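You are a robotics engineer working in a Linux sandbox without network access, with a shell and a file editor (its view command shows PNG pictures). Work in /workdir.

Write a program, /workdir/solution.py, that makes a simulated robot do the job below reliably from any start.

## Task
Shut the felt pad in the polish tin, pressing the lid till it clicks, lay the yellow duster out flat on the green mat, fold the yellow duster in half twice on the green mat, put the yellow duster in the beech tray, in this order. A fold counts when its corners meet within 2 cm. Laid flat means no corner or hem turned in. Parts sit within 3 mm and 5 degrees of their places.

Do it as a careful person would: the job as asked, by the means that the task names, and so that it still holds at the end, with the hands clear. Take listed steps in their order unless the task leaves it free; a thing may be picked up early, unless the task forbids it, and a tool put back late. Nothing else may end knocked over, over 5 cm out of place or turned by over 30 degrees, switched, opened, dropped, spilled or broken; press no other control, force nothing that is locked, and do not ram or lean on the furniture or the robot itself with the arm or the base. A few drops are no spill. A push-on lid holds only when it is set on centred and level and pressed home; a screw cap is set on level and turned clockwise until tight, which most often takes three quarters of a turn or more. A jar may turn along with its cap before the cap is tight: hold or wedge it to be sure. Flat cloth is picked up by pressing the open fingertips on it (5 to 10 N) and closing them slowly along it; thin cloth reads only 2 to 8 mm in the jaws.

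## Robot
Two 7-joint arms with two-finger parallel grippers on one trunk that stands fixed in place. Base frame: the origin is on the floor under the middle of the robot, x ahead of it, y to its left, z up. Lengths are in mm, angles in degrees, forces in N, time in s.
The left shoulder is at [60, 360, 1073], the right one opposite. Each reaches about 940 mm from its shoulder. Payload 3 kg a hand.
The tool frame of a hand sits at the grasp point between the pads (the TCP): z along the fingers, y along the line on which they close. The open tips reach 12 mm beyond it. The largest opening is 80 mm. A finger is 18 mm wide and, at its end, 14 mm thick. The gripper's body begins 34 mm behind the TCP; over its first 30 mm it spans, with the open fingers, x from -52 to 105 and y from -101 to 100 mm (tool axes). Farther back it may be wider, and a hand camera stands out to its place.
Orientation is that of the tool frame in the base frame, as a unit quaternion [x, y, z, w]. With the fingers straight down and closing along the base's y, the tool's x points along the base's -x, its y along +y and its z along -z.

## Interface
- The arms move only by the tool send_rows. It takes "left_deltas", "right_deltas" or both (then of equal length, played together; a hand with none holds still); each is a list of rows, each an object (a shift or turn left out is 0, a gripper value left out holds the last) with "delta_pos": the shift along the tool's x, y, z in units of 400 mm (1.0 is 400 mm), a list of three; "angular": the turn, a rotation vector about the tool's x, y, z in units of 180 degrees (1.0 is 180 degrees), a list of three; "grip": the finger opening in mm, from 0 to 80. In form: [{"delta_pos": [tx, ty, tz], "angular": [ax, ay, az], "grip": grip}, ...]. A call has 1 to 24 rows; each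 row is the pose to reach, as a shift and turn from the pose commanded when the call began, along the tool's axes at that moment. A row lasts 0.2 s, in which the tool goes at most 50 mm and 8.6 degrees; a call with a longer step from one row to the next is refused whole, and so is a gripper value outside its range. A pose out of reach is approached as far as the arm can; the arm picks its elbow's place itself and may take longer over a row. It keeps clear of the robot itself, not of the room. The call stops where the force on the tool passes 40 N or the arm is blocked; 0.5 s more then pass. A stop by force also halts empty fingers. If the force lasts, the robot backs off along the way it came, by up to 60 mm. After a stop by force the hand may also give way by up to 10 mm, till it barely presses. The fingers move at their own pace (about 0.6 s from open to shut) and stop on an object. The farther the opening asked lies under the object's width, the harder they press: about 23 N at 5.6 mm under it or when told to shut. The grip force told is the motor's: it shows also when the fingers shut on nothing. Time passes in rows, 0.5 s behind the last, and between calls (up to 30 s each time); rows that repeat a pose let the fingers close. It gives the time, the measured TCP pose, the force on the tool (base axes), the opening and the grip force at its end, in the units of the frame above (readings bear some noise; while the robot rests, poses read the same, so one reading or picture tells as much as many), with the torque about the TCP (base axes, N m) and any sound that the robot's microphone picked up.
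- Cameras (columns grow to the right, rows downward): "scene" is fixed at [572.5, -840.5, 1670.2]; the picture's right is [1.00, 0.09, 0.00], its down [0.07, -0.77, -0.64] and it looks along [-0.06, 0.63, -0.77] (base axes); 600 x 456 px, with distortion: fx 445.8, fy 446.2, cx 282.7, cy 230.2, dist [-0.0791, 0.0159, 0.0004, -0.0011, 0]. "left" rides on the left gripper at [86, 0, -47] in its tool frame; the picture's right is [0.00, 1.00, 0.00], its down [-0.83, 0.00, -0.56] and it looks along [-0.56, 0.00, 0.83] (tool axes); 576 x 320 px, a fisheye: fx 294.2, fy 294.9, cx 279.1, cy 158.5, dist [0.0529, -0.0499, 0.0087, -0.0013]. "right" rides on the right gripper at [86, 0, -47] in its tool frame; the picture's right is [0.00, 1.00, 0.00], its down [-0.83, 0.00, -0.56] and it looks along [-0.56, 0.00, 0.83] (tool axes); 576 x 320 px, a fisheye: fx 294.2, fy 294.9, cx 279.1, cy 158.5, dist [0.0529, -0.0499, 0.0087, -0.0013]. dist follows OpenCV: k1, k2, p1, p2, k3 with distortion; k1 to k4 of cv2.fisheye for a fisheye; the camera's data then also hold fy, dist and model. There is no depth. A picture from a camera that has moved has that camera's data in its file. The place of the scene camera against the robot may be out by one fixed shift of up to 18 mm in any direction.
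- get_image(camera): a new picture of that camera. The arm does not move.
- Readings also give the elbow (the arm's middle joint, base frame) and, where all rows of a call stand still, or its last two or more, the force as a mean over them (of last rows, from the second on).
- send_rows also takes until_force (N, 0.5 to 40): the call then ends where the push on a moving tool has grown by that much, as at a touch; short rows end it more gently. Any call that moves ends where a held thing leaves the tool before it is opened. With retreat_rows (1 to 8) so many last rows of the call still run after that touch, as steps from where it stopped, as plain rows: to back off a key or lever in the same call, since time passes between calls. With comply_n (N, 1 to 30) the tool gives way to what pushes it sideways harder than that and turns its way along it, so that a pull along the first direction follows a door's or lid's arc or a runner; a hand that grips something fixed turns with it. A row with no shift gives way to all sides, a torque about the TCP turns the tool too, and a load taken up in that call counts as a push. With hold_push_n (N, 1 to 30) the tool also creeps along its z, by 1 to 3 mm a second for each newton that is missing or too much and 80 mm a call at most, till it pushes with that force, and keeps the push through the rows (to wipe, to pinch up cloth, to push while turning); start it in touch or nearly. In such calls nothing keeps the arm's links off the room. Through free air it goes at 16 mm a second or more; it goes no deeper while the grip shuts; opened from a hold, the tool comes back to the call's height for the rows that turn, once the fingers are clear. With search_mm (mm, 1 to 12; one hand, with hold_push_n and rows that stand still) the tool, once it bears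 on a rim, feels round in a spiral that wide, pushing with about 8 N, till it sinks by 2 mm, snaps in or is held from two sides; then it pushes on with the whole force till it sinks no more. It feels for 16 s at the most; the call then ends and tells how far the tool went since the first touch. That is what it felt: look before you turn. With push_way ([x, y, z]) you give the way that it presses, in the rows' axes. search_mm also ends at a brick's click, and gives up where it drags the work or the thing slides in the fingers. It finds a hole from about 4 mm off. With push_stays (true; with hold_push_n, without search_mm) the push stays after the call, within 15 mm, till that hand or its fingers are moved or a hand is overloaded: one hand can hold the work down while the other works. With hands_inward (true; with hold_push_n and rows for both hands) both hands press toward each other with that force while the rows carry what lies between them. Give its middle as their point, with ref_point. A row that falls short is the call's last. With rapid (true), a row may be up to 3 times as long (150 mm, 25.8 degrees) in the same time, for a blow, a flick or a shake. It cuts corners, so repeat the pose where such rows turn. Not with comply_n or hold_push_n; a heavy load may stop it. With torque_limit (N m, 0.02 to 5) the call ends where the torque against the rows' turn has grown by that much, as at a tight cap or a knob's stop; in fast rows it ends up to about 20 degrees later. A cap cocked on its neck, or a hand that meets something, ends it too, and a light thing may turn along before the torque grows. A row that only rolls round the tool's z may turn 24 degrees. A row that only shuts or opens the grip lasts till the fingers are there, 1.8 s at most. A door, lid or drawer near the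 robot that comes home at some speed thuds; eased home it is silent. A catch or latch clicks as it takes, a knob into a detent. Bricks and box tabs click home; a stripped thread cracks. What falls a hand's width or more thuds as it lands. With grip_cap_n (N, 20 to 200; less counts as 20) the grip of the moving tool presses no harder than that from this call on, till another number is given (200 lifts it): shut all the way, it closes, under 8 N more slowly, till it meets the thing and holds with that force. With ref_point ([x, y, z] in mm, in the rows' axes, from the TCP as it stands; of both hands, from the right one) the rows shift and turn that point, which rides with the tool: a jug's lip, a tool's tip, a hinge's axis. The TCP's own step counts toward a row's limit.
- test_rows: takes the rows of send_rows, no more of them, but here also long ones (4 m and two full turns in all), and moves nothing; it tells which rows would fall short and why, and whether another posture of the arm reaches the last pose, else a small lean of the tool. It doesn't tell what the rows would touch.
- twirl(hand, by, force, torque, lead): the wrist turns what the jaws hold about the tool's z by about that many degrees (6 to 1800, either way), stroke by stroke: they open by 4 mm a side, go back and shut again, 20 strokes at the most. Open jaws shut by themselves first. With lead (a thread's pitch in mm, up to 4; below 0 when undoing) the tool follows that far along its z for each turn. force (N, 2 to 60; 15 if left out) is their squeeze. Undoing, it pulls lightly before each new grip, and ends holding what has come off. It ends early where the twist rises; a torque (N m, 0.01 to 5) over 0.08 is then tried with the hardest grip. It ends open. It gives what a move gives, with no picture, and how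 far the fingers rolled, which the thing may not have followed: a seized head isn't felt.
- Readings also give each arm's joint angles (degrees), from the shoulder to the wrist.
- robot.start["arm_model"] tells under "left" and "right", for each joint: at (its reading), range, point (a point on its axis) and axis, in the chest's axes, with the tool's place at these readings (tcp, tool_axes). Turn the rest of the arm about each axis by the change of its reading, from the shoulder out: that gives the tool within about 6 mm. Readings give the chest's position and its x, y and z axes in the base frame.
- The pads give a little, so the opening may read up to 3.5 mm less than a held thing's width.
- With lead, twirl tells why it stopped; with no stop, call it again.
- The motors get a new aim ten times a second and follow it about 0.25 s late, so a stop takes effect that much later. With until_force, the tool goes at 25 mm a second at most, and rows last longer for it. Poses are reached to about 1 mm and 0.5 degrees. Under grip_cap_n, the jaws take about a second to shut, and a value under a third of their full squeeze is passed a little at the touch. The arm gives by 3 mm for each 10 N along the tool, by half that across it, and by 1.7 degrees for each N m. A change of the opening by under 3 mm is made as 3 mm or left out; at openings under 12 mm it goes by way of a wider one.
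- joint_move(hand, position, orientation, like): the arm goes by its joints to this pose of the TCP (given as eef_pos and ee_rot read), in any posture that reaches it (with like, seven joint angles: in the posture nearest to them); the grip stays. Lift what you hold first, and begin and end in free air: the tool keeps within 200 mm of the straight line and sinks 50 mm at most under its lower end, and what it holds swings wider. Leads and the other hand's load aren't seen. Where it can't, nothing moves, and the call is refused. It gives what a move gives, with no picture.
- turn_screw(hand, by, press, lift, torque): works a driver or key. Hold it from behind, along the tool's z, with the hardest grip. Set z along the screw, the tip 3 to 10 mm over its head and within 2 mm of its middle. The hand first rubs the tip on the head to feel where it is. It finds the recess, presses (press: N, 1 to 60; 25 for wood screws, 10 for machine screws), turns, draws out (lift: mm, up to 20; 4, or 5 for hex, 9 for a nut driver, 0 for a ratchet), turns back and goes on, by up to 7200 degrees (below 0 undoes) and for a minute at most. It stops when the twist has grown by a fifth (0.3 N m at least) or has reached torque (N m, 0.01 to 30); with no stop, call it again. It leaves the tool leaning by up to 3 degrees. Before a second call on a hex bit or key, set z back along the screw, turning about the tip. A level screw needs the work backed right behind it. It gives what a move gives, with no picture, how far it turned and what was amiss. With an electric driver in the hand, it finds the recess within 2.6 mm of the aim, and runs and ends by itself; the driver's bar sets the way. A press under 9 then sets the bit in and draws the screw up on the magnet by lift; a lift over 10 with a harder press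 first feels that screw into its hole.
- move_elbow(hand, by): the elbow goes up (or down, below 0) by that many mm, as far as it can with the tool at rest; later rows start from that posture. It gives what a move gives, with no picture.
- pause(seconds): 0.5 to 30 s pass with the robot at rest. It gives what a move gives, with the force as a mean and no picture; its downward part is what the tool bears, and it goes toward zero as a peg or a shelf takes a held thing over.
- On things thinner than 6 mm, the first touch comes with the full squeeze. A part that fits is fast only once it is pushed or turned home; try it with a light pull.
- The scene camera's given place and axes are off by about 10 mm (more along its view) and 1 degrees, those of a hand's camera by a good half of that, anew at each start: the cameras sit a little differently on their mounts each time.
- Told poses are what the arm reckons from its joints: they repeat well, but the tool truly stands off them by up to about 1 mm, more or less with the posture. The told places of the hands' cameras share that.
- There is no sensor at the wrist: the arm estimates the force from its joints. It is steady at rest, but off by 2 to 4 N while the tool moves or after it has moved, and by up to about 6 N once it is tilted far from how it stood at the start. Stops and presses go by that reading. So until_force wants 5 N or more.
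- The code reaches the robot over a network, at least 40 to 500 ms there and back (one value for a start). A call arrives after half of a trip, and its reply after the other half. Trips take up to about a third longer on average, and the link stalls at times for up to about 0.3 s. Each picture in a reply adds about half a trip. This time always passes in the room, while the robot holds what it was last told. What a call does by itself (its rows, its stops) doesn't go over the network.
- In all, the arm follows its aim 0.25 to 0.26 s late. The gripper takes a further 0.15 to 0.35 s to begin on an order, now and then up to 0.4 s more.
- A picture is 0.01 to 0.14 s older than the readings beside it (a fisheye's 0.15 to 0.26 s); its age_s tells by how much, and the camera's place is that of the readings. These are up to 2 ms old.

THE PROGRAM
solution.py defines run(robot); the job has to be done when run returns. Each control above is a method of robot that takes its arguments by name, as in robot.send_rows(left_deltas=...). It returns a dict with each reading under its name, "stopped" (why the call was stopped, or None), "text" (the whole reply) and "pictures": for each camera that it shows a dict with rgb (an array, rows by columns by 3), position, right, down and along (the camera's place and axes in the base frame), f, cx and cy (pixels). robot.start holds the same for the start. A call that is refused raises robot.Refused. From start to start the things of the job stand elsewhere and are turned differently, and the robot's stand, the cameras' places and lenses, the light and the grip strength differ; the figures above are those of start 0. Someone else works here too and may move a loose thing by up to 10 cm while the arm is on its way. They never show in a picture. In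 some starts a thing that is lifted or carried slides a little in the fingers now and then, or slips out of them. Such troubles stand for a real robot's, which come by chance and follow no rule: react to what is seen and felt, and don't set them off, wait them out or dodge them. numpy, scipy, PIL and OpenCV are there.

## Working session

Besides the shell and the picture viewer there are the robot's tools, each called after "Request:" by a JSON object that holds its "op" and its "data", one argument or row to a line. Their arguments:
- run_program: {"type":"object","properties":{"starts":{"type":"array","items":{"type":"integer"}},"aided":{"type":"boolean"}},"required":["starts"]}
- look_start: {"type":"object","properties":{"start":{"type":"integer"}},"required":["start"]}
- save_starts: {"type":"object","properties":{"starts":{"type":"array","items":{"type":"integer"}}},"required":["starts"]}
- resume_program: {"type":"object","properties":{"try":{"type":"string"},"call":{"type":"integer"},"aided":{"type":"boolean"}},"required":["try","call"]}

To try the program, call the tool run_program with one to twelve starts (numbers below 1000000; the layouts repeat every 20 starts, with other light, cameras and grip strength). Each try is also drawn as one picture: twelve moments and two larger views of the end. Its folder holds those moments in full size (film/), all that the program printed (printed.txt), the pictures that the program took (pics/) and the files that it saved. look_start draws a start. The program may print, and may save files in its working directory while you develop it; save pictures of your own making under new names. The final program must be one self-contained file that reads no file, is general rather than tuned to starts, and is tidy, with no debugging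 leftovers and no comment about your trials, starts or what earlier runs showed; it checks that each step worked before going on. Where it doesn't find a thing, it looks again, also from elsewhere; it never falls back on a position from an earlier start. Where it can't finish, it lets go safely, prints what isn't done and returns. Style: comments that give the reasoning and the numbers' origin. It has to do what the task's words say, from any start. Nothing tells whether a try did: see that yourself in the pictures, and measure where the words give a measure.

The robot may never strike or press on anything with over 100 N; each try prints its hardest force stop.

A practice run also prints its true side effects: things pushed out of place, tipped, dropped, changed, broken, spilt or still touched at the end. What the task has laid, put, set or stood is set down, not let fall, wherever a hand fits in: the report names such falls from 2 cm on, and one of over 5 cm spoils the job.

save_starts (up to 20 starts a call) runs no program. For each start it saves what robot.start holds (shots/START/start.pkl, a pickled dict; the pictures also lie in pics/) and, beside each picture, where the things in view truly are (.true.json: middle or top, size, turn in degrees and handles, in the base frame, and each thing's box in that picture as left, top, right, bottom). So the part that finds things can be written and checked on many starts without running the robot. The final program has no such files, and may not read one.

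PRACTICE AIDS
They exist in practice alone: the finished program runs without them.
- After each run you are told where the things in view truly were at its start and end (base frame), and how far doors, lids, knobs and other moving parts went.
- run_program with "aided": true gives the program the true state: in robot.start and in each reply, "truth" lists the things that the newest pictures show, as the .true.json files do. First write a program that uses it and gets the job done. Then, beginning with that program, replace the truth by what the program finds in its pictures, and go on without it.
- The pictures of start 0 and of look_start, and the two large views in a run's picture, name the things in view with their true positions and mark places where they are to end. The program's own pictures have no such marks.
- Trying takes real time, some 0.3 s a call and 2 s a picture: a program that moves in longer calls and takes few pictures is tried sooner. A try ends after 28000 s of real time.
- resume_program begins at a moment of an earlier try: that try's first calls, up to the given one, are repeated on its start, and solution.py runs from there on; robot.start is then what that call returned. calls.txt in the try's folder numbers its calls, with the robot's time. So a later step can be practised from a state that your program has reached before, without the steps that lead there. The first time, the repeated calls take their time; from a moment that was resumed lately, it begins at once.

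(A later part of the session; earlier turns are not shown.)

Request:
{"op": "run_program", "data": {
  "starts": [0,20,40,60,11,31,51,71,7,27,10,30],
  "aided": true
}}

```text
start 0: the program ran to its end; ended at 58 s after 21 calls; force stops 0; side effects: none; picture: runs/007_start0/film.png
truly, at the start (base frame, mm): polish tin middle [829.0, -361.0, 760.0], turned -110.0 degrees; felt pad middle [713.0, -320.0, 749.0], turned -162.0 degrees; red tin lid middle [707.0, -504.0, 748.0], turned 170.0 degrees; yellow duster middle [519.0, 266.0, 761.0], its own corners [[399.0, 205.0, 761.0], [348.0, 266.0, 761.0], [641.0, 329.0, 749.0], [691.0, 262.0, 761.0]], 37% lying open; green mat top [538.0, -50.0, 740.0], turned -90.0 degrees; beech tray top [441.0, -396.0, 746.0], turned -89.0 degrees; polished walnut board middle [527.0, 191.0, 750.0], turned -87.0 degrees; raised ash panel middle [563.0, 435.0, 808.0], turned -90.0 degrees; raised ash panel middle [633.0, 435.0, 808.0], turned -90.0 degrees; beech tray middle [441.0, -396.0, 753.0], turned -89.0 degrees
truly, at the end (base frame, mm): polish tin middle [829.0, -361.0, 760.0], turned -110.0 degrees; felt pad middle [713.0, -320.0, 749.0], turned -162.0 degrees; red tin lid middle [707.0, -504.0, 748.0], turned 170.0 degrees; yellow duster middle [414.0, -54.0, 747.0], its own corners [[480.0, -176.0, 741.0], [373.0, -206.0, 741.0], [368.0, 55.0, 750.0], [444.0, 42.0, 742.0]], 33% lying open; green mat top [538.0, -50.0, 740.0], turned -90.0 degrees; beech tray top [441.0, -396.0, 746.0], turned -89.0 degrees; beech tray middle [441.0, -396.0, 753.0], turned -89.0 degrees; polished walnut board middle [527.0, 191.0, 750.0], turned -87.0 degrees
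variant 36 one 14 7 0 9
touch t=7.6 left pos=[519.1, 265.2, 775.9] F=[-1.4, 1.1, 1.5] open=80.0 gf=0.1 real=22
slide t=10.4 left pos=[519.7, 82.0, 773.0] F=[-1.1, 2.2, 0.3] open=80.0 gf=0.0 real=55
touch t=12.5 left pos=[519.6, 81.4, 756.9] F=[0.2, -0.2, 0.8] open=80.0 gf=0.0 real=72
slide t=15.1 left pos=[538.6, -76.5, 755.5] F=[-1.7, 2.9, 4.4] open=80.0 gf=0.2 real=97
  off left 4.0 [537.6 -76.8 792. ] [539.1 -77.8 795.6]
   duster [524, -73, 744] [[552, -204, 741], [486, -240, 741], [498, 63, 752], [566, 93, 741]] open 0.39 top 758.0
touch t=32.4 left pos=[509.0, 29.2, 756.1] F=[-2.4, -0.8, 0.8] open=35.9 gf=0.1 real=175
touch t=32.4 right pos=[498.0, -207.8, 755.7] F=[-1.7, -0.6, 1.7] open=36.1 gf=0.0 real=175
pinch t=39.2 left pos=[509.4, 25.3, 755.6] F=[-2.0, -8.5, 7.1] open=6.4 gf=11.7 real=261
pinch t=39.2 right pos=[497.7, -204.8, 755.0] F=[0.6, 8.0, 6.5] open=5.8 gf=17.8 real=261
  off left 7.0 [ 667.3   29.  1076.5] [ 668.   23. 1080.]
lifted t=43.0 left pos=[667.3, 29.0, 1076.5] F=[-2.4, -1.1, -2.4] open=3.7 gf=23.3 real=312
lifted t=43.0 right pos=[667.5, -179.8, 1079.1] F=[-1.0, 1.3, -1.1] open=5.5 gf=16.9 real=312
   duster [670, -61, 1031] [[647, -179, 935], [656, -191, 1053], [653, 44, 1057], [652, 40, 972]] open 0.3 top 1081.0
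  off right 4.4 [ 449.4 -417.1 1003.2] [ 450. -420. 1000.]
   duster [414, -54, 747] [[480, -176, 741], [373, -206, 741], [368, 55, 750], [444, 42, 742]] open 0.33 top 767.0

start 20: the program ran to its end; ended at 51 s after 21 calls; force stops 0; side effects: none; picture: runs/007_start20/film.png
truly, at the start (base frame, mm): polish tin middle [829.0, -361.0, 760.0], turned -110.0 degrees; felt pad middle [713.0, -320.0, 749.0], turned -162.0 degrees; red tin lid middle [707.0, -504.0, 748.0], turned 170.0 degrees; yellow duster middle [519.0, 266.0, 761.0], its own corners [[399.0, 205.0, 761.0], [348.0, 266.0, 761.0], [641.0, 329.0, 749.0], [691.0, 262.0, 761.0]], 37% lying open; green mat top [538.0, -50.0, 740.0], turned -90.0 degrees; beech tray top [441.0, -396.0, 746.0], turned -89.0 degrees; beech tray middle [441.0, -396.0, 753.0], turned -89.0 degrees; polished walnut board middle [527.0, 191.0, 750.0], turned -87.0 degrees; raised ash panel middle [563.0, 435.0, 808.0], turned -90.0 degrees; oak end rail middle [418.0, 410.0, 750.0], turned -91.0 degrees
truly, at the end (base frame, mm): polish tin middle [829.0, -361.0, 760.0], turned -110.0 degrees; felt pad middle [713.0, -320.0, 749.0], turned -162.0 degrees; red tin lid middle [707.0, -504.0, 748.0], turned 170.0 degrees; yellow duster middle [417.0, -45.0, 747.0], its own corners [[508.0, -148.0, 741.0], [379.0, -198.0, 741.0], [367.0, 59.0, 753.0], [451.0, 60.0, 742.0]], 34% lying open; green mat top [538.0, -50.0, 740.0], turned -90.0 degrees; beech tray top [441.0, -396.0, 746.0], turned -89.0 degrees; beech tray middle [441.0, -396.0, 753.0], turned -89.0 degrees; polished walnut board middle [527.0, 191.0, 750.0], turned -87.0 degrees
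variant 36 cap 14 7 25 9
touch t=6.7 left pos=[519.6, 265.6, 775.5] F=[-0.1, 1.1, 3.6] open=79.9 gf=0.1 real=17
slide t=9.2 left pos=[519.0, 81.6, 772.9] F=[-0.4, 2.1, 0.0] open=79.9 gf=0.0 real=41
touch t=10.9 left pos=[519.6, 80.9, 756.9] F=[-0.1, -0.7, 2.5] open=79.9 gf=0.0 real=55
slide t=13.2 left pos=[537.4, -77.8, 755.2] F=[-0.3, 3.8, 5.6] open=79.9 gf=0.1 real=75
  off left 4.0 [537.1 -76.9 792.3] [538.5 -78.8 795.5]
   duster [524, -74, 744] [[551, -207, 741], [485, -241, 741], [499, 61, 751], [566, 91, 741]] open 0.39 top 758.0
touch t=28.2 left pos=[512.1, 28.1, 756.9] F=[0.9, 0.5, 0.1] open=35.6 gf=0.1 real=143
touch t=28.2 right pos=[495.0, -209.6, 756.4] F=[0.0, -0.4, 1.0] open=36.3 gf=0.0 real=143
pinch t=34.7 left pos=[512.0, 23.2, 755.2] F=[-0.9, -8.6, 7.1] open=3.3 gf=37.2 real=196
pinch t=34.7 right pos=[495.9, -205.7, 756.0] F=[-1.0, 9.2, 7.1] open=8.6 gf=6.5 real=196
  off left 4.7 [ 667.4   27.6 1079.1] [ 668.   23. 1080.]
  off right 4.5 [ 665.6 -180.8 1080.1] [ 668. -177. 1080.]
lifted t=38.2 left pos=[667.4, 27.6, 1079.1] F=[-1.0, 0.4, -1.7] open=3.3 gf=37.2 real=225
lifted t=38.2 right pos=[665.6, -180.8, 1080.1] F=[-0.3, -0.1, 0.8] open=4.3 gf=33.2 real=225
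   duster [668, -59, 1029] [[641, -159, 908], [657, -192, 1053], [652, 43, 1060], [673, 57, 978]] open 0.29 top 1081.0
  off right 4.0 [ 389.5 -179.2  797. ] [ 388. -177.  800.]
  off right 3.3 [ 449.  -417.5 1001.9] [ 450. -420. 1000.]
  off left 3.2 [538.1 -29.8 951.6] [538. -27. 950.]
   duster [417, -45, 747] [[508, -148, 741], [379, -198, 741], [367, 59, 753], [451, 60, 742]] open 0.34 top 767.0

start 40: the program ran to its end; ended at 56 s after 21 calls; force stops 0; side effects: none; picture: runs/007_start40/film.png
truly, at the start (base frame, mm): polish tin middle [829.0, -361.0, 760.0], turned -110.0 degrees; felt pad middle [713.0, -320.0, 749.0], turned -162.0 degrees; red tin lid middle [707.0, -504.0, 748.0], turned 170.0 degrees; yellow duster middle [519.0, 266.0, 761.0], its own corners [[399.0, 205.0, 761.0], [348.0, 266.0, 761.0], [641.0, 329.0, 749.0], [691.0, 262.0, 761.0]], 37% lying open; green mat top [538.0, -50.0, 740.0], turned -90.0 degrees; beech tray top [441.0, -396.0, 746.0], turned -89.0 degrees; polished walnut board middle [527.0, 191.0, 750.0], turned -87.0 degrees; beech tray middle [441.0, -396.0, 753.0], turned -89.0 degrees; raised ash panel middle [563.0, 435.0, 808.0], turned -90.0 degrees; oak end rail middle [418.0, 410.0, 750.0], turned -91.0 degrees
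truly, at the end (base frame, mm): polish tin middle [829.0, -361.0, 760.0], turned -110.0 degrees; felt pad middle [713.0, -320.0, 749.0], turned -162.0 degrees; red tin lid middle [707.0, -504.0, 748.0], turned 170.0 degrees; yellow duster middle [419.0, -56.0, 746.0], its own corners [[485.0, -201.0, 741.0], [380.0, -202.0, 741.0], [357.0, 59.0, 741.0], [485.0, 101.0, 741.0]], 39% lying open; green mat top [538.0, -50.0, 740.0], turned -90.0 degrees; beech tray top [441.0, -396.0, 746.0], turned -89.0 degrees; beech tray middle [441.0, -396.0, 753.0], turned -89.0 degrees; polished walnut board middle [527.0, 191.0, 750.0], turned -87.0 degrees
variant 36 step 30 7 0 5
touch t=7.2 left pos=[519.3, 265.2, 775.4] F=[-1.5, -0.9, 1.3] open=79.9 gf=0.0 real=17
slide t=9.9 left pos=[518.1, 82.2, 772.6] F=[-1.1, 0.3, -1.6] open=79.9 gf=0.1 real=44
touch t=11.8 left pos=[518.8, 81.6, 756.2] F=[-0.4, -0.7, 2.0] open=79.9 gf=0.1 real=56
slide t=14.3 left pos=[537.8, -77.4, 754.8] F=[0.0, -0.1, 6.1] open=79.9 gf=0.0 real=79
  off left 3.8 [537.5 -77.  791.8] [538.4 -78.7 795.1]
   duster [524, -74, 744] [[550, -206, 741], [484, -241, 741], [499, 62, 751], [567, 91, 741]] open 0.39 top 758.0
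touch t=30.3 left pos=[527.2, 28.4, 756.1] F=[-1.3, -1.0, 0.1] open=36.0 gf=0.1 real=145
touch t=30.3 right pos=[495.1, -209.1, 756.1] F=[-0.3, -1.5, 1.0] open=36.0 gf=0.0 real=145
pinch t=38.5 left pos=[526.6, 24.0, 754.9] F=[-2.4, -6.7, 7.2] open=6.5 gf=6.2 real=219
pinch t=38.5 right pos=[495.3, -206.1, 755.5] F=[-0.8, 5.7, 7.2] open=7.0 gf=10.9 real=219
  off left 6.1 [ 669.6   27.6 1076.3] [ 668.   23. 1080.]
  off right 3.0 [ 666.9 -179.8 1079.7] [ 668. -177. 1080.]
lifted t=42.1 left pos=[669.6, 27.6, 1076.3] F=[-1.4, 0.9, -1.5] open=2.6 gf=25.6 real=260
lifted t=42.1 right pos=[666.9, -179.8, 1079.7] F=[-1.0, 0.1, -1.1] open=6.0 gf=9.1 real=260
   duster [671, -65, 1024] [[648, -203, 934], [658, -192, 1053], [640, 39, 1050], [662, 80, 947]] open 0.31 top 1082.0
   duster [419, -56, 746] [[485, -201, 741], [380, -202, 741], [357, 59, 741], [485, 101, 741]] open 0.39 top 768.0

start 60: the program ran to its end; ended at 49 s after 21 calls; force stops 0; side effects: none; picture: runs/007_start60/film.png
truly, at the start (base frame, mm): polish tin middle [829.0, -361.0, 760.0], turned -110.0 degrees; felt pad middle [713.0, -320.0, 749.0], turned -162.0 degrees; red tin lid middle [707.0, -504.0, 748.0], turned 170.0 degrees; yellow duster middle [519.0, 266.0, 761.0], its own corners [[399.0, 205.0, 761.0], [348.0, 266.0, 761.0], [641.0, 329.0, 749.0], [691.0, 262.0, 761.0]], 37% lying open; green mat top [538.0, -50.0, 740.0], turned -90.0 degrees; beech tray top [441.0, -396.0, 746.0], turned -89.0 degrees; polished walnut board middle [527.0, 191.0, 750.0], turned -87.0 degrees; beech tray middle [441.0, -396.0, 753.0], turned -89.0 degrees; raised ash panel middle [563.0, 435.0, 808.0], turned -90.0 degrees; raised ash panel middle [633.0, 435.0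, 808.0], turned -90.0 degrees; oak end rail middle [418.0, 410.0, 750.0], turned -91.0 degrees; oak double grooved rail middle [418.0, 480.0, 750.0], turned -88.0 degrees
truly, at the end (base frame, mm): polish tin middle [829.0, -361.0, 760.0], turned -110.0 degrees; felt pad middle [713.0, -320.0, 749.0], turned -162.0 degrees; red tin lid middle [707.0, -504.0, 748.0], turned 170.0 degrees; yellow duster middle [559.0, 21.0, 753.0], its own corners [[613.0, -23.0, 741.0], [627.0, -59.0, 741.0], [384.0, 3.0, 741.0], [655.0, 20.0, 742.0]], 28% lying open; green mat top [538.0, -50.0, 740.0], turned -90.0 degrees; beech tray top [441.0, -396.0, 746.0], turned -89.0 degrees; beech tray middle [441.0, -396.0, 753.0], turned -89.0 degrees; polished walnut board middle [527.0, 191.0, 750.0], turned -87.0 degrees
variant 32 one 30 7 25 5
touch t=6.5 left pos=[518.7, 266.1, 775.5] F=[0.1, 0.0, 0.2] open=79.9 gf=0.0 real=18
slide t=8.9 left pos=[518.4, 81.5, 772.4] F=[0.3, 2.1, -0.6] open=79.9 gf=0.0 real=43
touch t=10.6 left pos=[518.3, 81.6, 756.1] F=[-0.1, 0.1, 0.9] open=79.9 gf=0.2 real=58
slide t=12.8 left pos=[538.2, -77.4, 755.2] F=[0.2, 3.7, 7.1] open=79.9 gf=0.0 real=79
  off left 3.1 [537.1 -77.8 792. ] [537.9 -78.2 795. ]
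   duster [525, -73, 744] [[551, -205, 741], [485, -240, 741], [501, 63, 751], [569, 92, 741]] open 0.39 top 758.0
touch t=27.2 left pos=[529.0, 31.0, 756.3] F=[-0.3, 0.8, -0.2] open=32.4 gf=0.1 real=141
touch t=27.2 right pos=[495.8, -210.5, 756.4] F=[-1.3, 0.0, 2.7] open=31.6 gf=0.0 real=141
pinch t=33.6 left pos=[529.8, 30.4, 755.1] F=[-1.4, 1.9, 7.2] open=6.2 gf=5.0 real=198
pinch t=33.6 right pos=[496.1, -209.8, 755.7] F=[-1.8, 1.3, 6.9] open=0.0 gf=23.2 real=198
lifted t=37.1 left pos=[666.1, 28.5, 1078.8] F=[0.6, 0.6, -1.7] open=1.6 gf=30.2 real=226
lifted t=37.1 right pos=[667.3, -181.2, 1078.7] F=[-1.3, 0.0, -0.3] open=0.0 gf=23.9 real=226
   duster [694, 29, 894] [[649, -16, 741], [705, -18, 801], [636, 36, 1059], [740, 57, 827]] open 0.12 top 1077.0
   duster [559, 21, 753] [[613, -23, 741], [627, -59, 741], [384, 3, 741], [655, 20, 742]] open 0.28 top 776.0

start 11: the program ran to its end; ended at 59 s after 21 calls; force stops 0; side effects: none; picture: runs/007_start11/film.png
truly, at the start (base frame, mm): polish tin middle [725.0, -276.0, 760.0], turned 112.0 degrees; felt pad middle [642.0, -276.0, 749.0], turned 106.0 degrees; red tin lid middle [712.0, -372.0, 748.0], turned -146.0 degrees; yellow duster middle [521.0, 235.0, 763.0], its own corners [[398.0, 184.0, 753.0], [355.0, 250.0, 741.0], [648.0, 290.0, 773.0], [692.0, 215.0, 761.0]], 37% lying open; green mat top [538.0, -50.0, 740.0], turned -90.0 degrees; beech tray top [448.0, -391.0, 746.0], turned -90.0 degrees; polished walnut board middle [597.0, 223.0, 750.0], turned -93.0 degrees; raised ash panel middle [563.0, 435.0, 808.0], turned -90.0 degrees; raised ash panel middle [633.0, 435.0, 808.0], turned -90.0 degrees; beech tray middle [448.0, -391.0, 753.0], turned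 -90.0 degrees; oak end rail middle [418.0, 410.0, 750.0], turned -91.0 degrees; oak double grooved rail middle [418.0, 480.0, 750.0], turned -88.0 degrees
truly, at the end (base frame, mm): polish tin middle [725.0, -276.0, 760.0], turned 112.0 degrees; felt pad middle [642.0, -276.0, 749.0], turned 106.0 degrees; red tin lid middle [712.0, -372.0, 748.0], turned -146.0 degrees; yellow duster middle [424.0, -56.0, 747.0], its own corners [[484.0, -197.0, 741.0], [375.0, -190.0, 742.0], [357.0, 55.0, 741.0], [478.0, 103.0, 752.0]], 37% lying open; green mat top [538.0, -50.0, 740.0], turned -90.0 degrees; beech tray top [448.0, -391.0, 746.0], turned -90.0 degrees; beech tray middle [448.0, -391.0, 753.0], turned -90.0 degrees; polished walnut board middle [597.0, 223.0, 750.0], turned -93.0 degrees
variant 40 one 30 7 25 9
touch t=7.7 left pos=[521.1, 235.1, 775.4] F=[0.1, 0.5, 1.8] open=80.2 gf=0.1 real=17
slide t=9.9 left pos=[520.9, 113.5, 772.0] F=[0.4, 0.6, 0.1] open=80.2 gf=0.0 real=37
touch t=12.0 left pos=[521.2, 112.4, 756.2] F=[0.0, 0.0, 2.7] open=80.2 gf=0.0 real=50
slide t=14.6 left pos=[538.4, -60.5, 755.1] F=[0.6, -0.1, 3.0] open=80.2 gf=0.1 real=74
   duster [521, -59, 744] [[552, -192, 741], [482, -226, 741], [493, 76, 752], [562, 107, 741]] open 0.38 top 758.0
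touch t=32.2 left pos=[521.6, 41.1, 755.7] F=[-0.3, -0.4, 1.6] open=39.9 gf=0.1 real=143
touch t=32.2 right pos=[493.5, -193.1, 756.1] F=[-1.0, -0.1, 1.7] open=39.9 gf=0.1 real=143
pinch t=39.0 left pos=[522.2, 37.5, 755.1] F=[-0.7, -6.1, 6.8] open=4.2 gf=8.3 real=207
pinch t=39.0 right pos=[493.4, -190.4, 755.4] F=[-1.9, 6.8, 5.7] open=4.6 gf=36.4 real=207
  off left 7.2 [ 668.4   42.1 1078.8] [ 668.   35. 1080.]
  off right 5.1 [ 666.2 -161.8 1080.2] [ 668. -157. 1080.]
lifted t=43.0 left pos=[668.4, 42.1, 1078.8] F=[1.5, 4.1, -0.1] open=3.4 gf=5.5 real=244
lifted t=43.0 right pos=[666.2, -161.8, 1080.2] F=[-3.6, -5.4, -0.3] open=4.6 gf=36.1 real=244
   duster [673, -50, 1027] [[660, -188, 945], [656, -174, 1056], [638, 55, 1055], [698, 69, 942]] open 0.29 top 1083.0
  off right 3.5 [ 388.8 -160.4  756.6] [ 388. -157.  757.]
  off right 3.1 [ 388.5 -159.2  797.9] [ 388. -157.  800.]
  off right 7.7 [ 450.2 -412.3 1000.3] [ 450. -420. 1000.]
  off left 8.7 [535.6 -19.3 951.1] [538. -11. 950.]
   duster [424, -56, 747] [[484, -197, 741], [375, -190, 742], [357, 55, 741], [478, 103, 752]] open 0.37 top 774.0

start 31: the program ran to its end; ended at 49 s after 21 calls; force stops 0; side effects: none; picture: runs/007_start31/film.png
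truly, at the start (base frame, mm): polish tin middle [725.0, -276.0, 760.0], turned 112.0 degrees; felt pad middle [642.0, -276.0, 749.0], turned 106.0 degrees; red tin lid middle [712.0, -372.0, 748.0], turned -146.0 degrees; yellow duster middle [521.0, 235.0, 763.0], its own corners [[398.0, 184.0, 753.0], [355.0, 250.0, 741.0], [648.0, 290.0, 773.0], [692.0, 215.0, 761.0]], 37% lying open; green mat top [538.0, -50.0, 740.0], turned -90.0 degrees; beech tray top [448.0, -391.0, 746.0], turned -90.0 degrees; beech tray middle [448.0, -391.0, 753.0], turned -90.0 degrees; polished walnut board middle [597.0, 223.0, 750.0], turned -93.0 degrees; raised ash panel middle [563.0, 435.0, 808.0], turned -90.0 degrees; raised ash panel middle [633.0, 435.0, 808.0], turned -90.0 degrees; oak end rail middle [418.0, 410.0, 750.0], turned -91.0 degrees
truly, at the end (base frame, mm): polish tin middle [725.0, -276.0, 760.0], turned 112.0 degrees; felt pad middle [642.0, -276.0, 749.0], turned 106.0 degrees; red tin lid middle [712.0, -372.0, 748.0], turned -146.0 degrees; yellow duster middle [420.0, -38.0, 746.0], its own corners [[486.0, -184.0, 741.0], [380.0, -181.0, 742.0], [357.0, 81.0, 742.0], [486.0, 119.0, 741.0]], 39% lying open; green mat top [538.0, -50.0, 740.0], turned -90.0 degrees; beech tray top [448.0, -391.0, 746.0], turned -90.0 degrees; beech tray middle [448.0, -391.0, 753.0], turned -90.0 degrees; polished walnut board middle [597.0, 223.0, 750.0], turned -93.0 degrees
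variant 40 cap 30 5 0 9
touch t=6.9 left pos=[521.3, 234.3, 776.0] F=[-0.1, 0.2, 2.7] open=79.9 gf=0.1 real=20
slide t=8.7 left pos=[521.1, 114.4, 773.3] F=[-0.2, 0.8, 0.2] open=79.9 gf=0.1 real=38
touch t=10.4 left pos=[521.8, 113.7, 757.0] F=[-0.1, -0.4, 2.7] open=79.9 gf=0.0 real=55
slide t=12.9 left pos=[537.3, -61.6, 755.7] F=[-1.8, 2.4, 4.3] open=79.9 gf=0.0 real=76
  off left 3.5 [537.3 -61.1 792.6] [537.4 -62.9 795.6]
   duster [520, -60, 744] [[549, -193, 741], [480, -226, 741], [492, 76, 752], [561, 107, 741]] open 0.38 top 758.0
touch t=26.9 left pos=[520.4, 40.3, 756.1] F=[0.0, 0.7, 2.6] open=40.0 gf=0.2 real=142
touch t=26.9 right pos=[491.9, -191.8, 756.1] F=[-0.2, 0.3, 2.4] open=40.0 gf=0.2 real=142
pinch t=33.3 left pos=[520.3, 37.4, 755.6] F=[-0.1, -6.0, 4.6] open=3.4 gf=11.1 real=205
pinch t=33.3 right pos=[491.8, -189.0, 755.8] F=[-0.4, 6.4, 5.2] open=4.5 gf=38.8 real=205
  off left 6.3 [ 668.5   41.2 1079.3] [ 668.   35. 1080.]
  off right 5.7 [ 666.9 -162.4 1081.5] [ 668. -157. 1080.]
lifted t=37.0 left pos=[668.5, 41.2, 1079.3] F=[0.4, 5.7, 0.1] open=2.9 gf=11.0 real=241
lifted t=37.0 right pos=[666.9, -162.4, 1081.5] F=[-3.6, -4.9, -0.7] open=4.3 gf=38.9 real=241
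   duster [672, -50, 1027] [[654, -191, 945], [656, -175, 1056], [639, 53, 1053], [685, 86, 944]] open 0.3 top 1084.0
  off left 3.9 [389.1  38.7 756.4] [388.  35. 757.]
  off left 3.4 [388.4  37.8 798.1] [388.  35. 800.]
  off right 7.1 [ 448.3 -413.2 1001.4] [ 450. -420. 1000.]
  off left 9.6 [535.6 -20.  952.3] [538. -11. 950.]
   duster [420, -38, 746] [[486, -184, 741], [380, -181, 742], [357, 81, 742], [486, 119, 741]] open 0.39 top 773.0

start 51: the program ran to its end; ended at 56 s after 21 calls; force stops 1, the hardest at 42 N; side effects: none; picture: runs/007_start51/film.png
truly, at the start (base frame, mm): polish tin middle [725.0, -277.0, 760.0], turned 112.0 degrees; felt pad middle [642.0, -276.0, 749.0], turned 106.0 degrees; red tin lid middle [711.0, -372.0, 748.0], turned -146.0 degrees; yellow duster middle [521.0, 235.0, 763.0], its own corners [[398.0, 184.0, 753.0], [355.0, 249.0, 741.0], [648.0, 290.0, 773.0], [692.0, 214.0, 761.0]], 37% lying open; green mat top [538.0, -50.0, 740.0], turned -90.0 degrees; beech tray top [448.0, -391.0, 746.0], turned -90.0 degrees; beech tray middle [448.0, -391.0, 753.0], turned -90.0 degrees; polished walnut board middle [598.0, 223.0, 750.0], turned -93.0 degrees; raised ash panel middle [633.0, 435.0, 808.0], turned -90.0 degrees; raised ash panel middle [563.0, 435.0, 808.0], turned -90.0 degrees; oak end rail middle [418.0, 410.0, 750.0], turned -91.0 degrees
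truly, at the end (base frame, mm): polish tin middle [725.0, -277.0, 760.0], turned 112.0 degrees; felt pad middle [642.0, -276.0, 749.0], turned 106.0 degrees; red tin lid middle [711.0, -372.0, 748.0], turned -146.0 degrees; yellow duster middle [417.0, -44.0, 746.0], its own corners [[487.0, -174.0, 741.0], [379.0, -188.0, 741.0], [368.0, 76.0, 752.0], [454.0, 73.0, 741.0]], 32% lying open; green mat top [538.0, -50.0, 740.0], turned -90.0 degrees; beech tray top [448.0, -391.0, 746.0], turned -90.0 degrees; beech tray middle [448.0, -391.0, 753.0], turned -90.0 degrees; polished walnut board middle [598.0, 223.0, 750.0], turned -93.0 degrees
variant 44 one 22 5 25 12
touch t=7.3 left pos=[521.6, 235.5, 776.1] F=[-0.2, 0.1, 1.8] open=80.0 gf=0.0 real=20
slide t=9.3 left pos=[520.3, 112.7, 772.4] F=[-1.0, 1.2, -1.3] open=80.0 gf=0.1 real=43
touch t=11.3 left pos=[521.8, 112.9, 756.7] F=[-1.0, 0.3, 0.4] open=80.0 gf=0.0 real=60
slide t=13.8 left pos=[536.0, -60.8, 755.6] F=[-1.6, 3.3, 4.5] open=80.0 gf=0.1 real=87
  off left 4.0 [536.  -61.1 791.6] [536.8 -61.9 795.4]
   duster [520, -59, 744] [[550, -192, 741], [481, -225, 741], [490, 77, 753], [560, 108, 741]] open 0.38 top 758.0
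touch t=30.3 left pos=[511.0, 40.0, 756.3] F=[-1.2, 0.2, 0.6] open=44.1 gf=0.1 real=163
touch t=30.3 right pos=[491.8, -189.0, 755.6] F=[0.7, -1.6, 2.6] open=44.1 gf=0.1 real=163
pinch t=36.9 left pos=[510.9, 38.4, 755.7] F=[-0.8, -1.4, 5.4] open=6.1 gf=4.9 real=224
pinch t=36.9 right pos=[491.6, -188.1, 755.6] F=[1.9, 2.2, 4.9] open=5.0 gf=22.3 real=224
  off left 9.4 [ 671.    39.9 1079.6] [ 668.   31. 1080.]
  off right 7.8 [ 668.4 -160.8 1080.1] [ 668. -153. 1080.]
lifted t=40.8 left pos=[671.0, 39.9, 1079.6] F=[2.1, 12.1, -1.1] open=3.1 gf=36.3 real=260
lifted t=40.8 right pos=[668.4, -160.8, 1080.1] F=[-5.1, -13.2, -0.7] open=4.4 gf=37.3 real=260
   duster [677, -48, 1034] [[673, -172, 944], [659, -172, 1056], [647, 49, 1055], [688, 41, 986]] open 0.3 top 1084.0
STOPPED stopped in row 19 (left hand): the force on the tool passed its limit at 42 N (the readings are from after the stop) (hand on the other arm); the commanded pose is now the measured one
  off left 7.4 [390.3  37.8 798.3] [388.  31. 800.]
  off right 7.5 [ 387.  -160.   797.4] [ 388. -153.  800.]
  off right 7.6 [ 450.  -413.1 1003.2] [ 450. -420. 1000.]
  off left 7.3 [536.3 -18.1 950. ] [538. -11. 950.]
   duster [417, -44, 746] [[487, -174, 741], [379, -188, 741], [368, 76, 752], [454, 73, 741]] open 0.32 top 765.0

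start 71: the program ran to its end; ended at 51 s after 21 calls; force stops 0; side effects: none; picture: runs/007_start71/film.png
truly, at the start (base frame, mm): polish tin middle [725.0, -276.0, 760.0], turned 112.0 degrees; felt pad middle [642.0, -276.0, 749.0], turned 106.0 degrees; red tin lid middle [712.0, -372.0, 748.0], turned -146.0 degrees; yellow duster middle [521.0, 235.0, 763.0], its own corners [[398.0, 184.0, 753.0], [355.0, 250.0, 741.0], [648.0, 290.0, 773.0], [692.0, 215.0, 761.0]], 37% lying open; green mat top [538.0, -50.0, 740.0], turned -90.0 degrees; beech tray top [448.0, -391.0, 746.0], turned -90.0 degrees; polished walnut board middle [597.0, 223.0, 750.0], turned -93.0 degrees; beech tray middle [448.0, -391.0, 753.0], turned -90.0 degrees; raised ash panel middle [633.0, 435.0, 808.0], turned -90.0 degrees; raised ash panel middle [563.0, 435.0, 808.0], turned -90.0 degrees
truly, at the end (base frame, mm): polish tin middle [725.0, -276.0, 760.0], turned 112.0 degrees; felt pad middle [642.0, -276.0, 749.0], turned 106.0 degrees; red tin lid middle [712.0, -372.0, 748.0], turned -146.0 degrees; yellow duster middle [494.0, -147.0, 750.0], its own corners [[397.0, -280.0, 777.0], [377.0, -187.0, 742.0], [581.0, -97.0, 753.0], [582.0, -151.0, 741.0]], 37% lying open; green mat top [538.0, -50.0, 740.0], turned -90.0 degrees; beech tray top [448.0, -391.0, 746.0], turned -90.0 degrees; beech tray middle [448.0, -391.0, 753.0], turned -90.0 degrees; polished walnut board middle [597.0, 223.0, 750.0], turned -93.0 degrees
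variant 32 cap 22 7 0 12
touch t=6.9 left pos=[521.3, 234.3, 775.7] F=[0.7, 0.5, 1.9] open=80.1 gf=0.1 real=22
slide t=8.8 left pos=[520.8, 113.8, 773.4] F=[0.1, 1.1, 0.0] open=80.1 gf=0.0 real=44
touch t=10.6 left pos=[521.5, 113.1, 756.5] F=[0.6, -0.1, 1.6] open=80.1 gf=0.1 real=58
slide t=12.9 left pos=[536.9, -61.1, 755.7] F=[0.6, 2.3, 4.1] open=80.1 gf=0.1 real=78
   duster [518, -59, 744] [[546, -192, 741], [476, -224, 741], [492, 77, 752], [560, 107, 741]] open 0.38 top 758.0
touch t=27.9 left pos=[512.3, 46.1, 756.2] F=[0.5, -0.2, 0.9] open=32.5 gf=0.5 real=152
touch t=27.9 right pos=[487.1, -194.0, 755.9] F=[0.6, 0.7, 3.1] open=31.9 gf=0.1 real=152
pinch t=34.5 left pos=[513.3, 46.0, 755.3] F=[1.2, 0.5, 6.9] open=0.0 gf=32.0 real=209
pinch t=34.5 right pos=[487.2, -193.5, 755.5] F=[-0.9, 0.6, 7.3] open=5.6 gf=8.2 real=209
lifted t=38.0 left pos=[665.7, 43.5, 1079.0] F=[-0.7, -0.7, -0.5] open=0.0 gf=32.1 real=238
lifted t=38.0 right pos=[667.7, -164.7, 1080.3] F=[0.7, -0.4, 1.3] open=5.6 gf=7.9 real=238
   duster [674, -162, 929] [[690, -177, 959], [658, -179, 1057], [651, -120, 807], [621, -158, 746]] open 0.12 top 1082.0
   duster [494, -147, 750] [[397, -280, 777], [377, -187, 742], [581, -97, 753], [582, -151, 741]] open 0.37 top 777.0

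start 7: the program ran to its end; ended at 51 s after 21 calls; force stops 0; side effects: none; picture: runs/007_start7/film.png
truly, at the start (base frame, mm): polish tin middle [642.0, -272.0, 760.0], turned -67.0 degrees; felt pad middle [783.0, -170.0, 749.0], turned 77.0 degrees; red tin lid middle [829.0, -428.0, 748.0], turned -153.0 degrees; yellow duster middle [524.0, 241.0, 765.0], its own corners [[401.0, 184.0, 761.0], [354.0, 247.0, 759.0], [649.0, 301.0, 774.0], [696.0, 228.0, 761.0]], 37% lying open; green mat top [538.0, -50.0, 740.0], turned -90.0 degrees; beech tray top [449.0, -333.0, 746.0], turned -82.0 degrees; polished walnut board middle [555.0, 231.0, 750.0], turned -93.0 degrees; raised ash panel middle [563.0, 435.0, 808.0], turned -90.0 degrees; raised ash panel middle [633.0, 435.0, 808.0], turned -90.0 degrees; oak end rail middle [418.0, 410.0, 750.0], turned -91.0 degrees
truly, at the end (base frame, mm): polish tin middle [642.0, -272.0, 760.0], turned -67.0 degrees; felt pad middle [783.0, -170.0, 749.0], turned 77.0 degrees; red tin lid middle [829.0, -428.0, 748.0], turned -153.0 degrees; yellow duster middle [414.0, -26.0, 747.0], its own corners [[485.0, -143.0, 741.0], [378.0, -166.0, 741.0], [365.0, 87.0, 744.0], [447.0, 82.0, 741.0]], 32% lying open; green mat top [538.0, -50.0, 740.0], turned -90.0 degrees; beech tray top [449.0, -333.0, 746.0], turned -82.0 degrees; beech tray middle [449.0, -333.0, 753.0], turned -82.0 degrees; polished walnut board middle [555.0, 231.0, 750.0], turned -93.0 degrees
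variant 36 one 22 5 25 9
touch t=7.0 left pos=[524.2, 240.4, 775.2] F=[-0.7, -1.6, 3.5] open=80.1 gf=0.1 real=19
slide t=8.9 left pos=[524.3, 122.0, 773.5] F=[-3.0, 1.7, -0.4] open=80.1 gf=0.0 real=39
touch t=10.7 left pos=[524.8, 121.1, 756.9] F=[-1.1, -0.9, 1.4] open=80.1 gf=0.0 real=53
slide t=13.0 left pos=[538.3, -36.5, 755.4] F=[-2.1, 0.5, 4.9] open=80.1 gf=0.0 real=74
  off left 3.1 [538.4 -35.2 793.4] [538.4 -37.5 795.5]
   duster [520, -32, 744] [[544, -166, 741], [476, -197, 741], [496, 104, 752], [568, 132, 741]] open 0.38 top 759.0
touch t=28.1 left pos=[516.0, 69.9, 756.2] F=[-1.3, 1.4, 1.0] open=35.9 gf=0.1 real=142
touch t=28.1 right pos=[487.8, -165.8, 756.3] F=[-0.2, -0.8, 2.4] open=35.9 gf=0.1 real=142
pinch t=34.6 left pos=[514.7, 66.5, 755.5] F=[-3.6, -7.2, 4.8] open=4.2 gf=6.0 real=196
pinch t=34.6 right pos=[488.0, -162.2, 755.7] F=[-1.3, 8.0, 5.5] open=5.2 gf=25.7 real=196
  off left 5.2 [ 669.6   68.7 1078.3] [ 668.   64. 1080.]
  off right 5.4 [ 666.9 -141.3 1079.4] [ 668. -136. 1080.]
lifted t=38.1 left pos=[669.6, 68.7, 1078.3] F=[-1.6, -0.5, 0.6] open=3.6 gf=4.9 real=240
lifted t=38.1 right pos=[666.9, -141.3, 1079.4] F=[1.6, -0.2, -0.5] open=4.9 gf=24.4 real=240
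   duster [668, -24, 1032] [[649, -144, 939], [658, -152, 1053], [647, 84, 1058], [658, 89, 973]] open 0.32 top 1082.0
   duster [414, -26, 747] [[485, -143, 741], [378, -166, 741], [365, 87, 744], [447, 82, 741]] open 0.32 top 767.0

start 27: the program ran to its end; ended at 50 s after 21 calls; force stops 0; side effects: none; picture: runs/007_start27/film.png
truly, at the start (base frame, mm): polish tin middle [642.0, -272.0, 760.0], turned -67.0 degrees; felt pad middle [783.0, -171.0, 749.0], turned 77.0 degrees; red tin lid middle [829.0, -429.0, 748.0], turned -153.0 degrees; yellow duster middle [524.0, 240.0, 765.0], its own corners [[401.0, 184.0, 761.0], [354.0, 247.0, 759.0], [649.0, 301.0, 774.0], [696.0, 228.0, 761.0]], 37% lying open; green mat top [538.0, -50.0, 740.0], turned -90.0 degrees; beech tray top [449.0, -334.0, 746.0], turned -82.0 degrees; polished walnut board middle [555.0, 231.0, 750.0], turned -93.0 degrees; beech tray middle [449.0, -334.0, 753.0], turned -82.0 degrees; raised ash panel middle [563.0, 435.0, 808.0], turned -90.0 degrees; raised ash panel middle [633.0, 435.0, 808.0], turned -90.0 degrees; oak end rail middle [418.0, 410.0, 750.0], turned -91.0 degrees
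truly, at the end (base frame, mm): polish tin middle [642.0, -272.0, 760.0], turned -67.0 degrees; felt pad middle [783.0, -171.0, 749.0], turned 77.0 degrees; red tin lid middle [829.0, -429.0, 748.0], turned -153.0 degrees; yellow duster middle [458.0, -45.0, 746.0], its own corners [[459.0, -212.0, 747.0], [376.0, -169.0, 741.0], [424.0, 103.0, 741.0], [631.0, 30.0, 741.0]], 55% lying open; green mat top [538.0, -50.0, 740.0], turned -90.0 degrees; beech tray top [449.0, -334.0, 746.0], turned -82.0 degrees; beech tray middle [449.0, -334.0, 753.0], turned -82.0 degrees; polished walnut board middle [555.0, 231.0, 750.0], turned -93.0 degrees
variant 36 one 40 9 0 9
touch t=6.9 left pos=[524.1, 240.1, 775.6] F=[0.6, -0.5, 2.4] open=80.0 gf=0.0 real=20
slide t=8.7 left pos=[523.5, 121.7, 773.5] F=[1.0, -1.6, 0.7] open=80.0 gf=0.1 real=42
touch t=10.5 left pos=[524.3, 120.8, 756.6] F=[1.3, -2.2, 1.8] open=80.0 gf=0.0 real=56
slide t=12.7 left pos=[537.3, -36.4, 755.7] F=[-0.6, 1.0, 5.9] open=80.0 gf=0.0 real=76
   duster [520, -32, 744] [[543, -165, 741], [478, -198, 741], [497, 105, 752], [569, 131, 741]] open 0.39 top 759.0
touch t=27.2 left pos=[534.7, 69.8, 755.9] F=[0.7, -0.2, 2.9] open=35.6 gf=0.2 real=141
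touch t=27.2 right pos=[489.7, -166.5, 755.7] F=[-2.1, -1.7, 2.9] open=35.6 gf=0.0 real=141
pinch t=29.4 left pos=[534.8, 69.2, 755.8] F=[0.0, -1.3, 9.3] open=1.6 gf=41.0 real=164
pinch t=29.4 right pos=[490.4, -165.9, 755.2] F=[-0.1, -0.1, 7.2] open=4.4 gf=40.9 real=164
  off left 4.0 [ 668.5   67.3 1078.7] [ 668.    63.5 1080. ]
lifted t=32.9 left pos=[668.5, 67.3, 1078.7] F=[0.4, 3.6, 1.2] open=1.6 gf=41.1 real=200
lifted t=32.9 right pos=[666.3, -138.2, 1079.7] F=[-2.0, -3.6, -0.8] open=4.2 gf=40.4 real=200
   duster [671, -47, 994] [[619, -211, 960], [657, -150, 1055], [678, 97, 1028], [713, 40, 835]] open 0.23 top 1083.0
  off right 3.3 [ 450.  -417.  1001.4] [ 450. -420. 1000.]
   duster [458, -45, 746] [[459, -212, 747], [376, -169, 741], [424, 103, 741], [631, 30, 741]] open 0.55 top 777.0

start 10: the program ran to its end; ended at 56 s after 21 calls; force stops 1, the hardest at 42 N; side effects: none; picture: runs/007_start10/film.png
truly, at the start (base frame, mm): polish tin middle [582.0, -373.0, 760.0], turned -51.0 degrees; felt pad middle [704.0, -296.0, 749.0], turned -123.0 degrees; red tin lid middle [755.0, -384.0, 748.0], turned 90.0 degrees; yellow duster middle [467.0, 292.0, 764.0], its own corners [[344.0, 233.0, 761.0], [297.0, 298.0, 759.0], [591.0, 354.0, 770.0], [639.0, 281.0, 761.0]], 37% lying open; green mat top [488.0, 0.0, 740.0], turned -90.0 degrees; beech tray top [407.0, -306.0, 746.0], turned -89.0 degrees; beech tray middle [407.0, -306.0, 753.0], turned -89.0 degrees; polished walnut board middle [490.0, 244.0, 750.0], turned -93.0 degrees; raised ash panel middle [583.0, 485.0, 808.0], turned -90.0 degrees; raised ash panel middle [513.0, 485.0, 808.0], turned -90.0 degrees
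truly, at the end (base frame, mm): polish tin middle [582.0, -373.0, 760.0], turned -51.0 degrees; felt pad middle [704.0, -296.0, 749.0], turned -123.0 degrees; red tin lid middle [755.0, -384.0, 748.0], turned 90.0 degrees; yellow duster middle [404.0, -30.0, 745.0], its own corners [[417.0, -187.0, 762.0], [329.0, -159.0, 741.0], [295.0, 100.0, 741.0], [578.0, 48.0, 741.0]], 61% lying open; green mat top [488.0, 0.0, 740.0], turned -90.0 degrees; beech tray top [407.0, -306.0, 746.0], turned -89.0 degrees; beech tray middle [407.0, -306.0, 753.0], turned -89.0 degrees; polished walnut board middle [490.0, 244.0, 750.0], turned -93.0 degrees
variant 40 step 40 7 25 9
touch t=7.2 left pos=[467.6, 291.4, 775.7] F=[-0.1, 0.2, 3.8] open=80.1 gf=0.0 real=21
slide t=9.6 left pos=[466.5, 134.4, 773.3] F=[0.2, 0.1, 0.1] open=80.1 gf=0.1 real=49
touch t=11.6 left pos=[467.8, 133.9, 757.2] F=[1.0, 0.2, 1.3] open=80.1 gf=0.2 real=64
slide t=14.0 left pos=[486.4, -16.1, 755.7] F=[-0.1, 1.4, 4.7] open=80.1 gf=0.1 real=87
   duster [468, -12, 744] [[493, -146, 741], [425, -178, 741], [446, 125, 752], [516, 151, 741]] open 0.38 top 759.0
touch t=29.8 left pos=[482.6, 87.8, 755.9] F=[0.1, -0.6, 4.3] open=39.9 gf=0.1 real=159
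touch t=29.8 right pos=[437.5, -144.2, 755.9] F=[0.5, 2.0, 0.8] open=39.9 gf=0.3 real=159
pinch t=38.0 left pos=[482.9, 86.1, 755.6] F=[-1.0, -4.9, 6.9] open=3.6 gf=4.9 real=244
pinch t=38.0 right pos=[437.5, -142.2, 755.4] F=[1.3, 5.3, 7.2] open=6.6 gf=13.4 real=244
  off left 8.1 [ 619.1   88.  1080.3] [ 618.   80. 1080.]
  off right 4.0 [ 616.7 -115.7 1080.7] [ 618. -112. 1080.]
lifted t=41.7 left pos=[619.1, 88.0, 1080.3] F=[4.4, 5.8, -0.5] open=2.7 gf=2.0 real=281
lifted t=41.7 right pos=[616.7, -115.7, 1080.7] F=[-5.9, -4.3, -1.3] open=4.8 gf=26.3 real=281
   duster [620, -21, 998] [[587, -187, 958], [607, -126, 1054], [582, 101, 1048], [666, 64, 839]] open 0.24 top 1083.0
  off right 5.0 [ 337.4 -116.9  757.4] [ 338. -112.  757.]
STOPPED stopped in row 3 (left hand): the force on the tool passed its limit at 42 N (the readings are from after the stop) (hand on the other arm); the commanded pose is now the measured one
  off right 6.5 [ 450.9 -414.8 1003.8] [ 450. -420. 1000.]
  off left 3.1 [487.9  31.9 947.7] [488.  34. 950.]
   duster [404, -30, 745] [[417, -187, 762], [329, -159, 741], [295, 100, 741], [578, 48, 741]] open 0.61 top 773.0

start 30: the program ran to its end; ended at 51 s after 22 calls; force stops 0; side effects: none; picture: runs/007_start30/film.png
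truly, at the start (base frame, mm): polish tin middle [582.0, -373.0, 760.0], turned -51.0 degrees; felt pad middle [704.0, -296.0, 749.0], turned -123.0 degrees; red tin lid middle [756.0, -383.0, 748.0], turned 90.0 degrees; yellow duster middle [467.0, 292.0, 764.0], its own corners [[344.0, 233.0, 761.0], [296.0, 299.0, 759.0], [591.0, 354.0, 770.0], [639.0, 282.0, 761.0]], 37% lying open; green mat top [488.0, 0.0, 740.0], turned -90.0 degrees; beech tray top [407.0, -306.0, 746.0], turned -89.0 degrees; beech tray middle [407.0, -306.0, 753.0], turned -89.0 degrees; polished walnut board middle [490.0, 244.0, 750.0], turned -93.0 degrees
truly, at the end (base frame, mm): polish tin middle [582.0, -373.0, 760.0], turned -51.0 degrees; felt pad middle [704.0, -296.0, 749.0], turned -123.0 degrees; red tin lid middle [756.0, -383.0, 748.0], turned 90.0 degrees; yellow duster middle [472.0, -13.0, 744.0], its own corners [[496.0, -149.0, 741.0], [429.0, -182.0, 741.0], [446.0, 123.0, 747.0], [523.0, 149.0, 741.0]], 39% lying open; green mat top [488.0, 0.0, 740.0], turned -90.0 degrees; beech tray top [407.0, -306.0, 746.0], turned -89.0 degrees; beech tray middle [407.0, -306.0, 753.0], turned -89.0 degrees; polished walnut board middle [490.0, 244.0, 750.0], turned -93.0 degrees
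variant 28 one 14 9 25 9
touch t=6.8 left pos=[467.4, 291.8, 775.3] F=[1.2, 0.7, 2.6] open=80.0 gf=0.0 real=16
slide t=9.1 left pos=[466.7, 134.2, 772.9] F=[1.2, -0.3, 0.9] open=80.0 gf=0.0 real=40
touch t=10.9 left pos=[468.0, 133.5, 756.2] F=[1.1, -1.5, 1.5] open=80.0 gf=0.1 real=55
slide t=13.2 left pos=[487.9, -14.9, 755.2] F=[1.2, 2.1, 5.3] open=80.0 gf=0.0 real=76
   duster [473, -13, 744] [[496, -146, 741], [429, -178, 741], [450, 124, 752], [522, 150, 741]] open 0.39 top 759.0
touch t=28.1 left pos=[461.9, 94.2, 755.3] F=[0.1, -1.3, 2.6] open=28.3 gf=0.4 real=144
touch t=28.1 right pos=[441.2, -150.8, 755.8] F=[1.0, 1.5, 1.4] open=27.6 gf=0.0 real=144
pinch t=34.6 left pos=[462.0, 93.8, 755.0] F=[-1.0, -1.1, 9.1] open=0.0 gf=0.8 real=197
pinch t=34.6 right pos=[441.6, -149.9, 755.7] F=[0.5, 3.4, 9.2] open=0.0 gf=2.8 real=197
STOPPED stopped in row 3 (left hand): the held thing left the tool; the commanded pose is now the measured one
lifted t=35.9 left pos=[455.8, 93.8, 819.0] F=[-0.5, -1.3, 1.7] open=0.0 gf=0.0 real=205
lifted t=35.9 right pos=[445.1, -139.1, 820.5] F=[0.5, -0.8, 0.7] open=0.0 gf=3.2 real=205
   duster [472, -13, 744] [[496, -149, 741], [429, -182, 741], [446, 123, 747], [523, 149, 741]] open 0.39 top 760.0
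   duster [472, -13, 744] [[496, -149, 741], [429, -182, 741], [446, 123, 747], [523, 149, 741]] open 0.39 top 760.0
```

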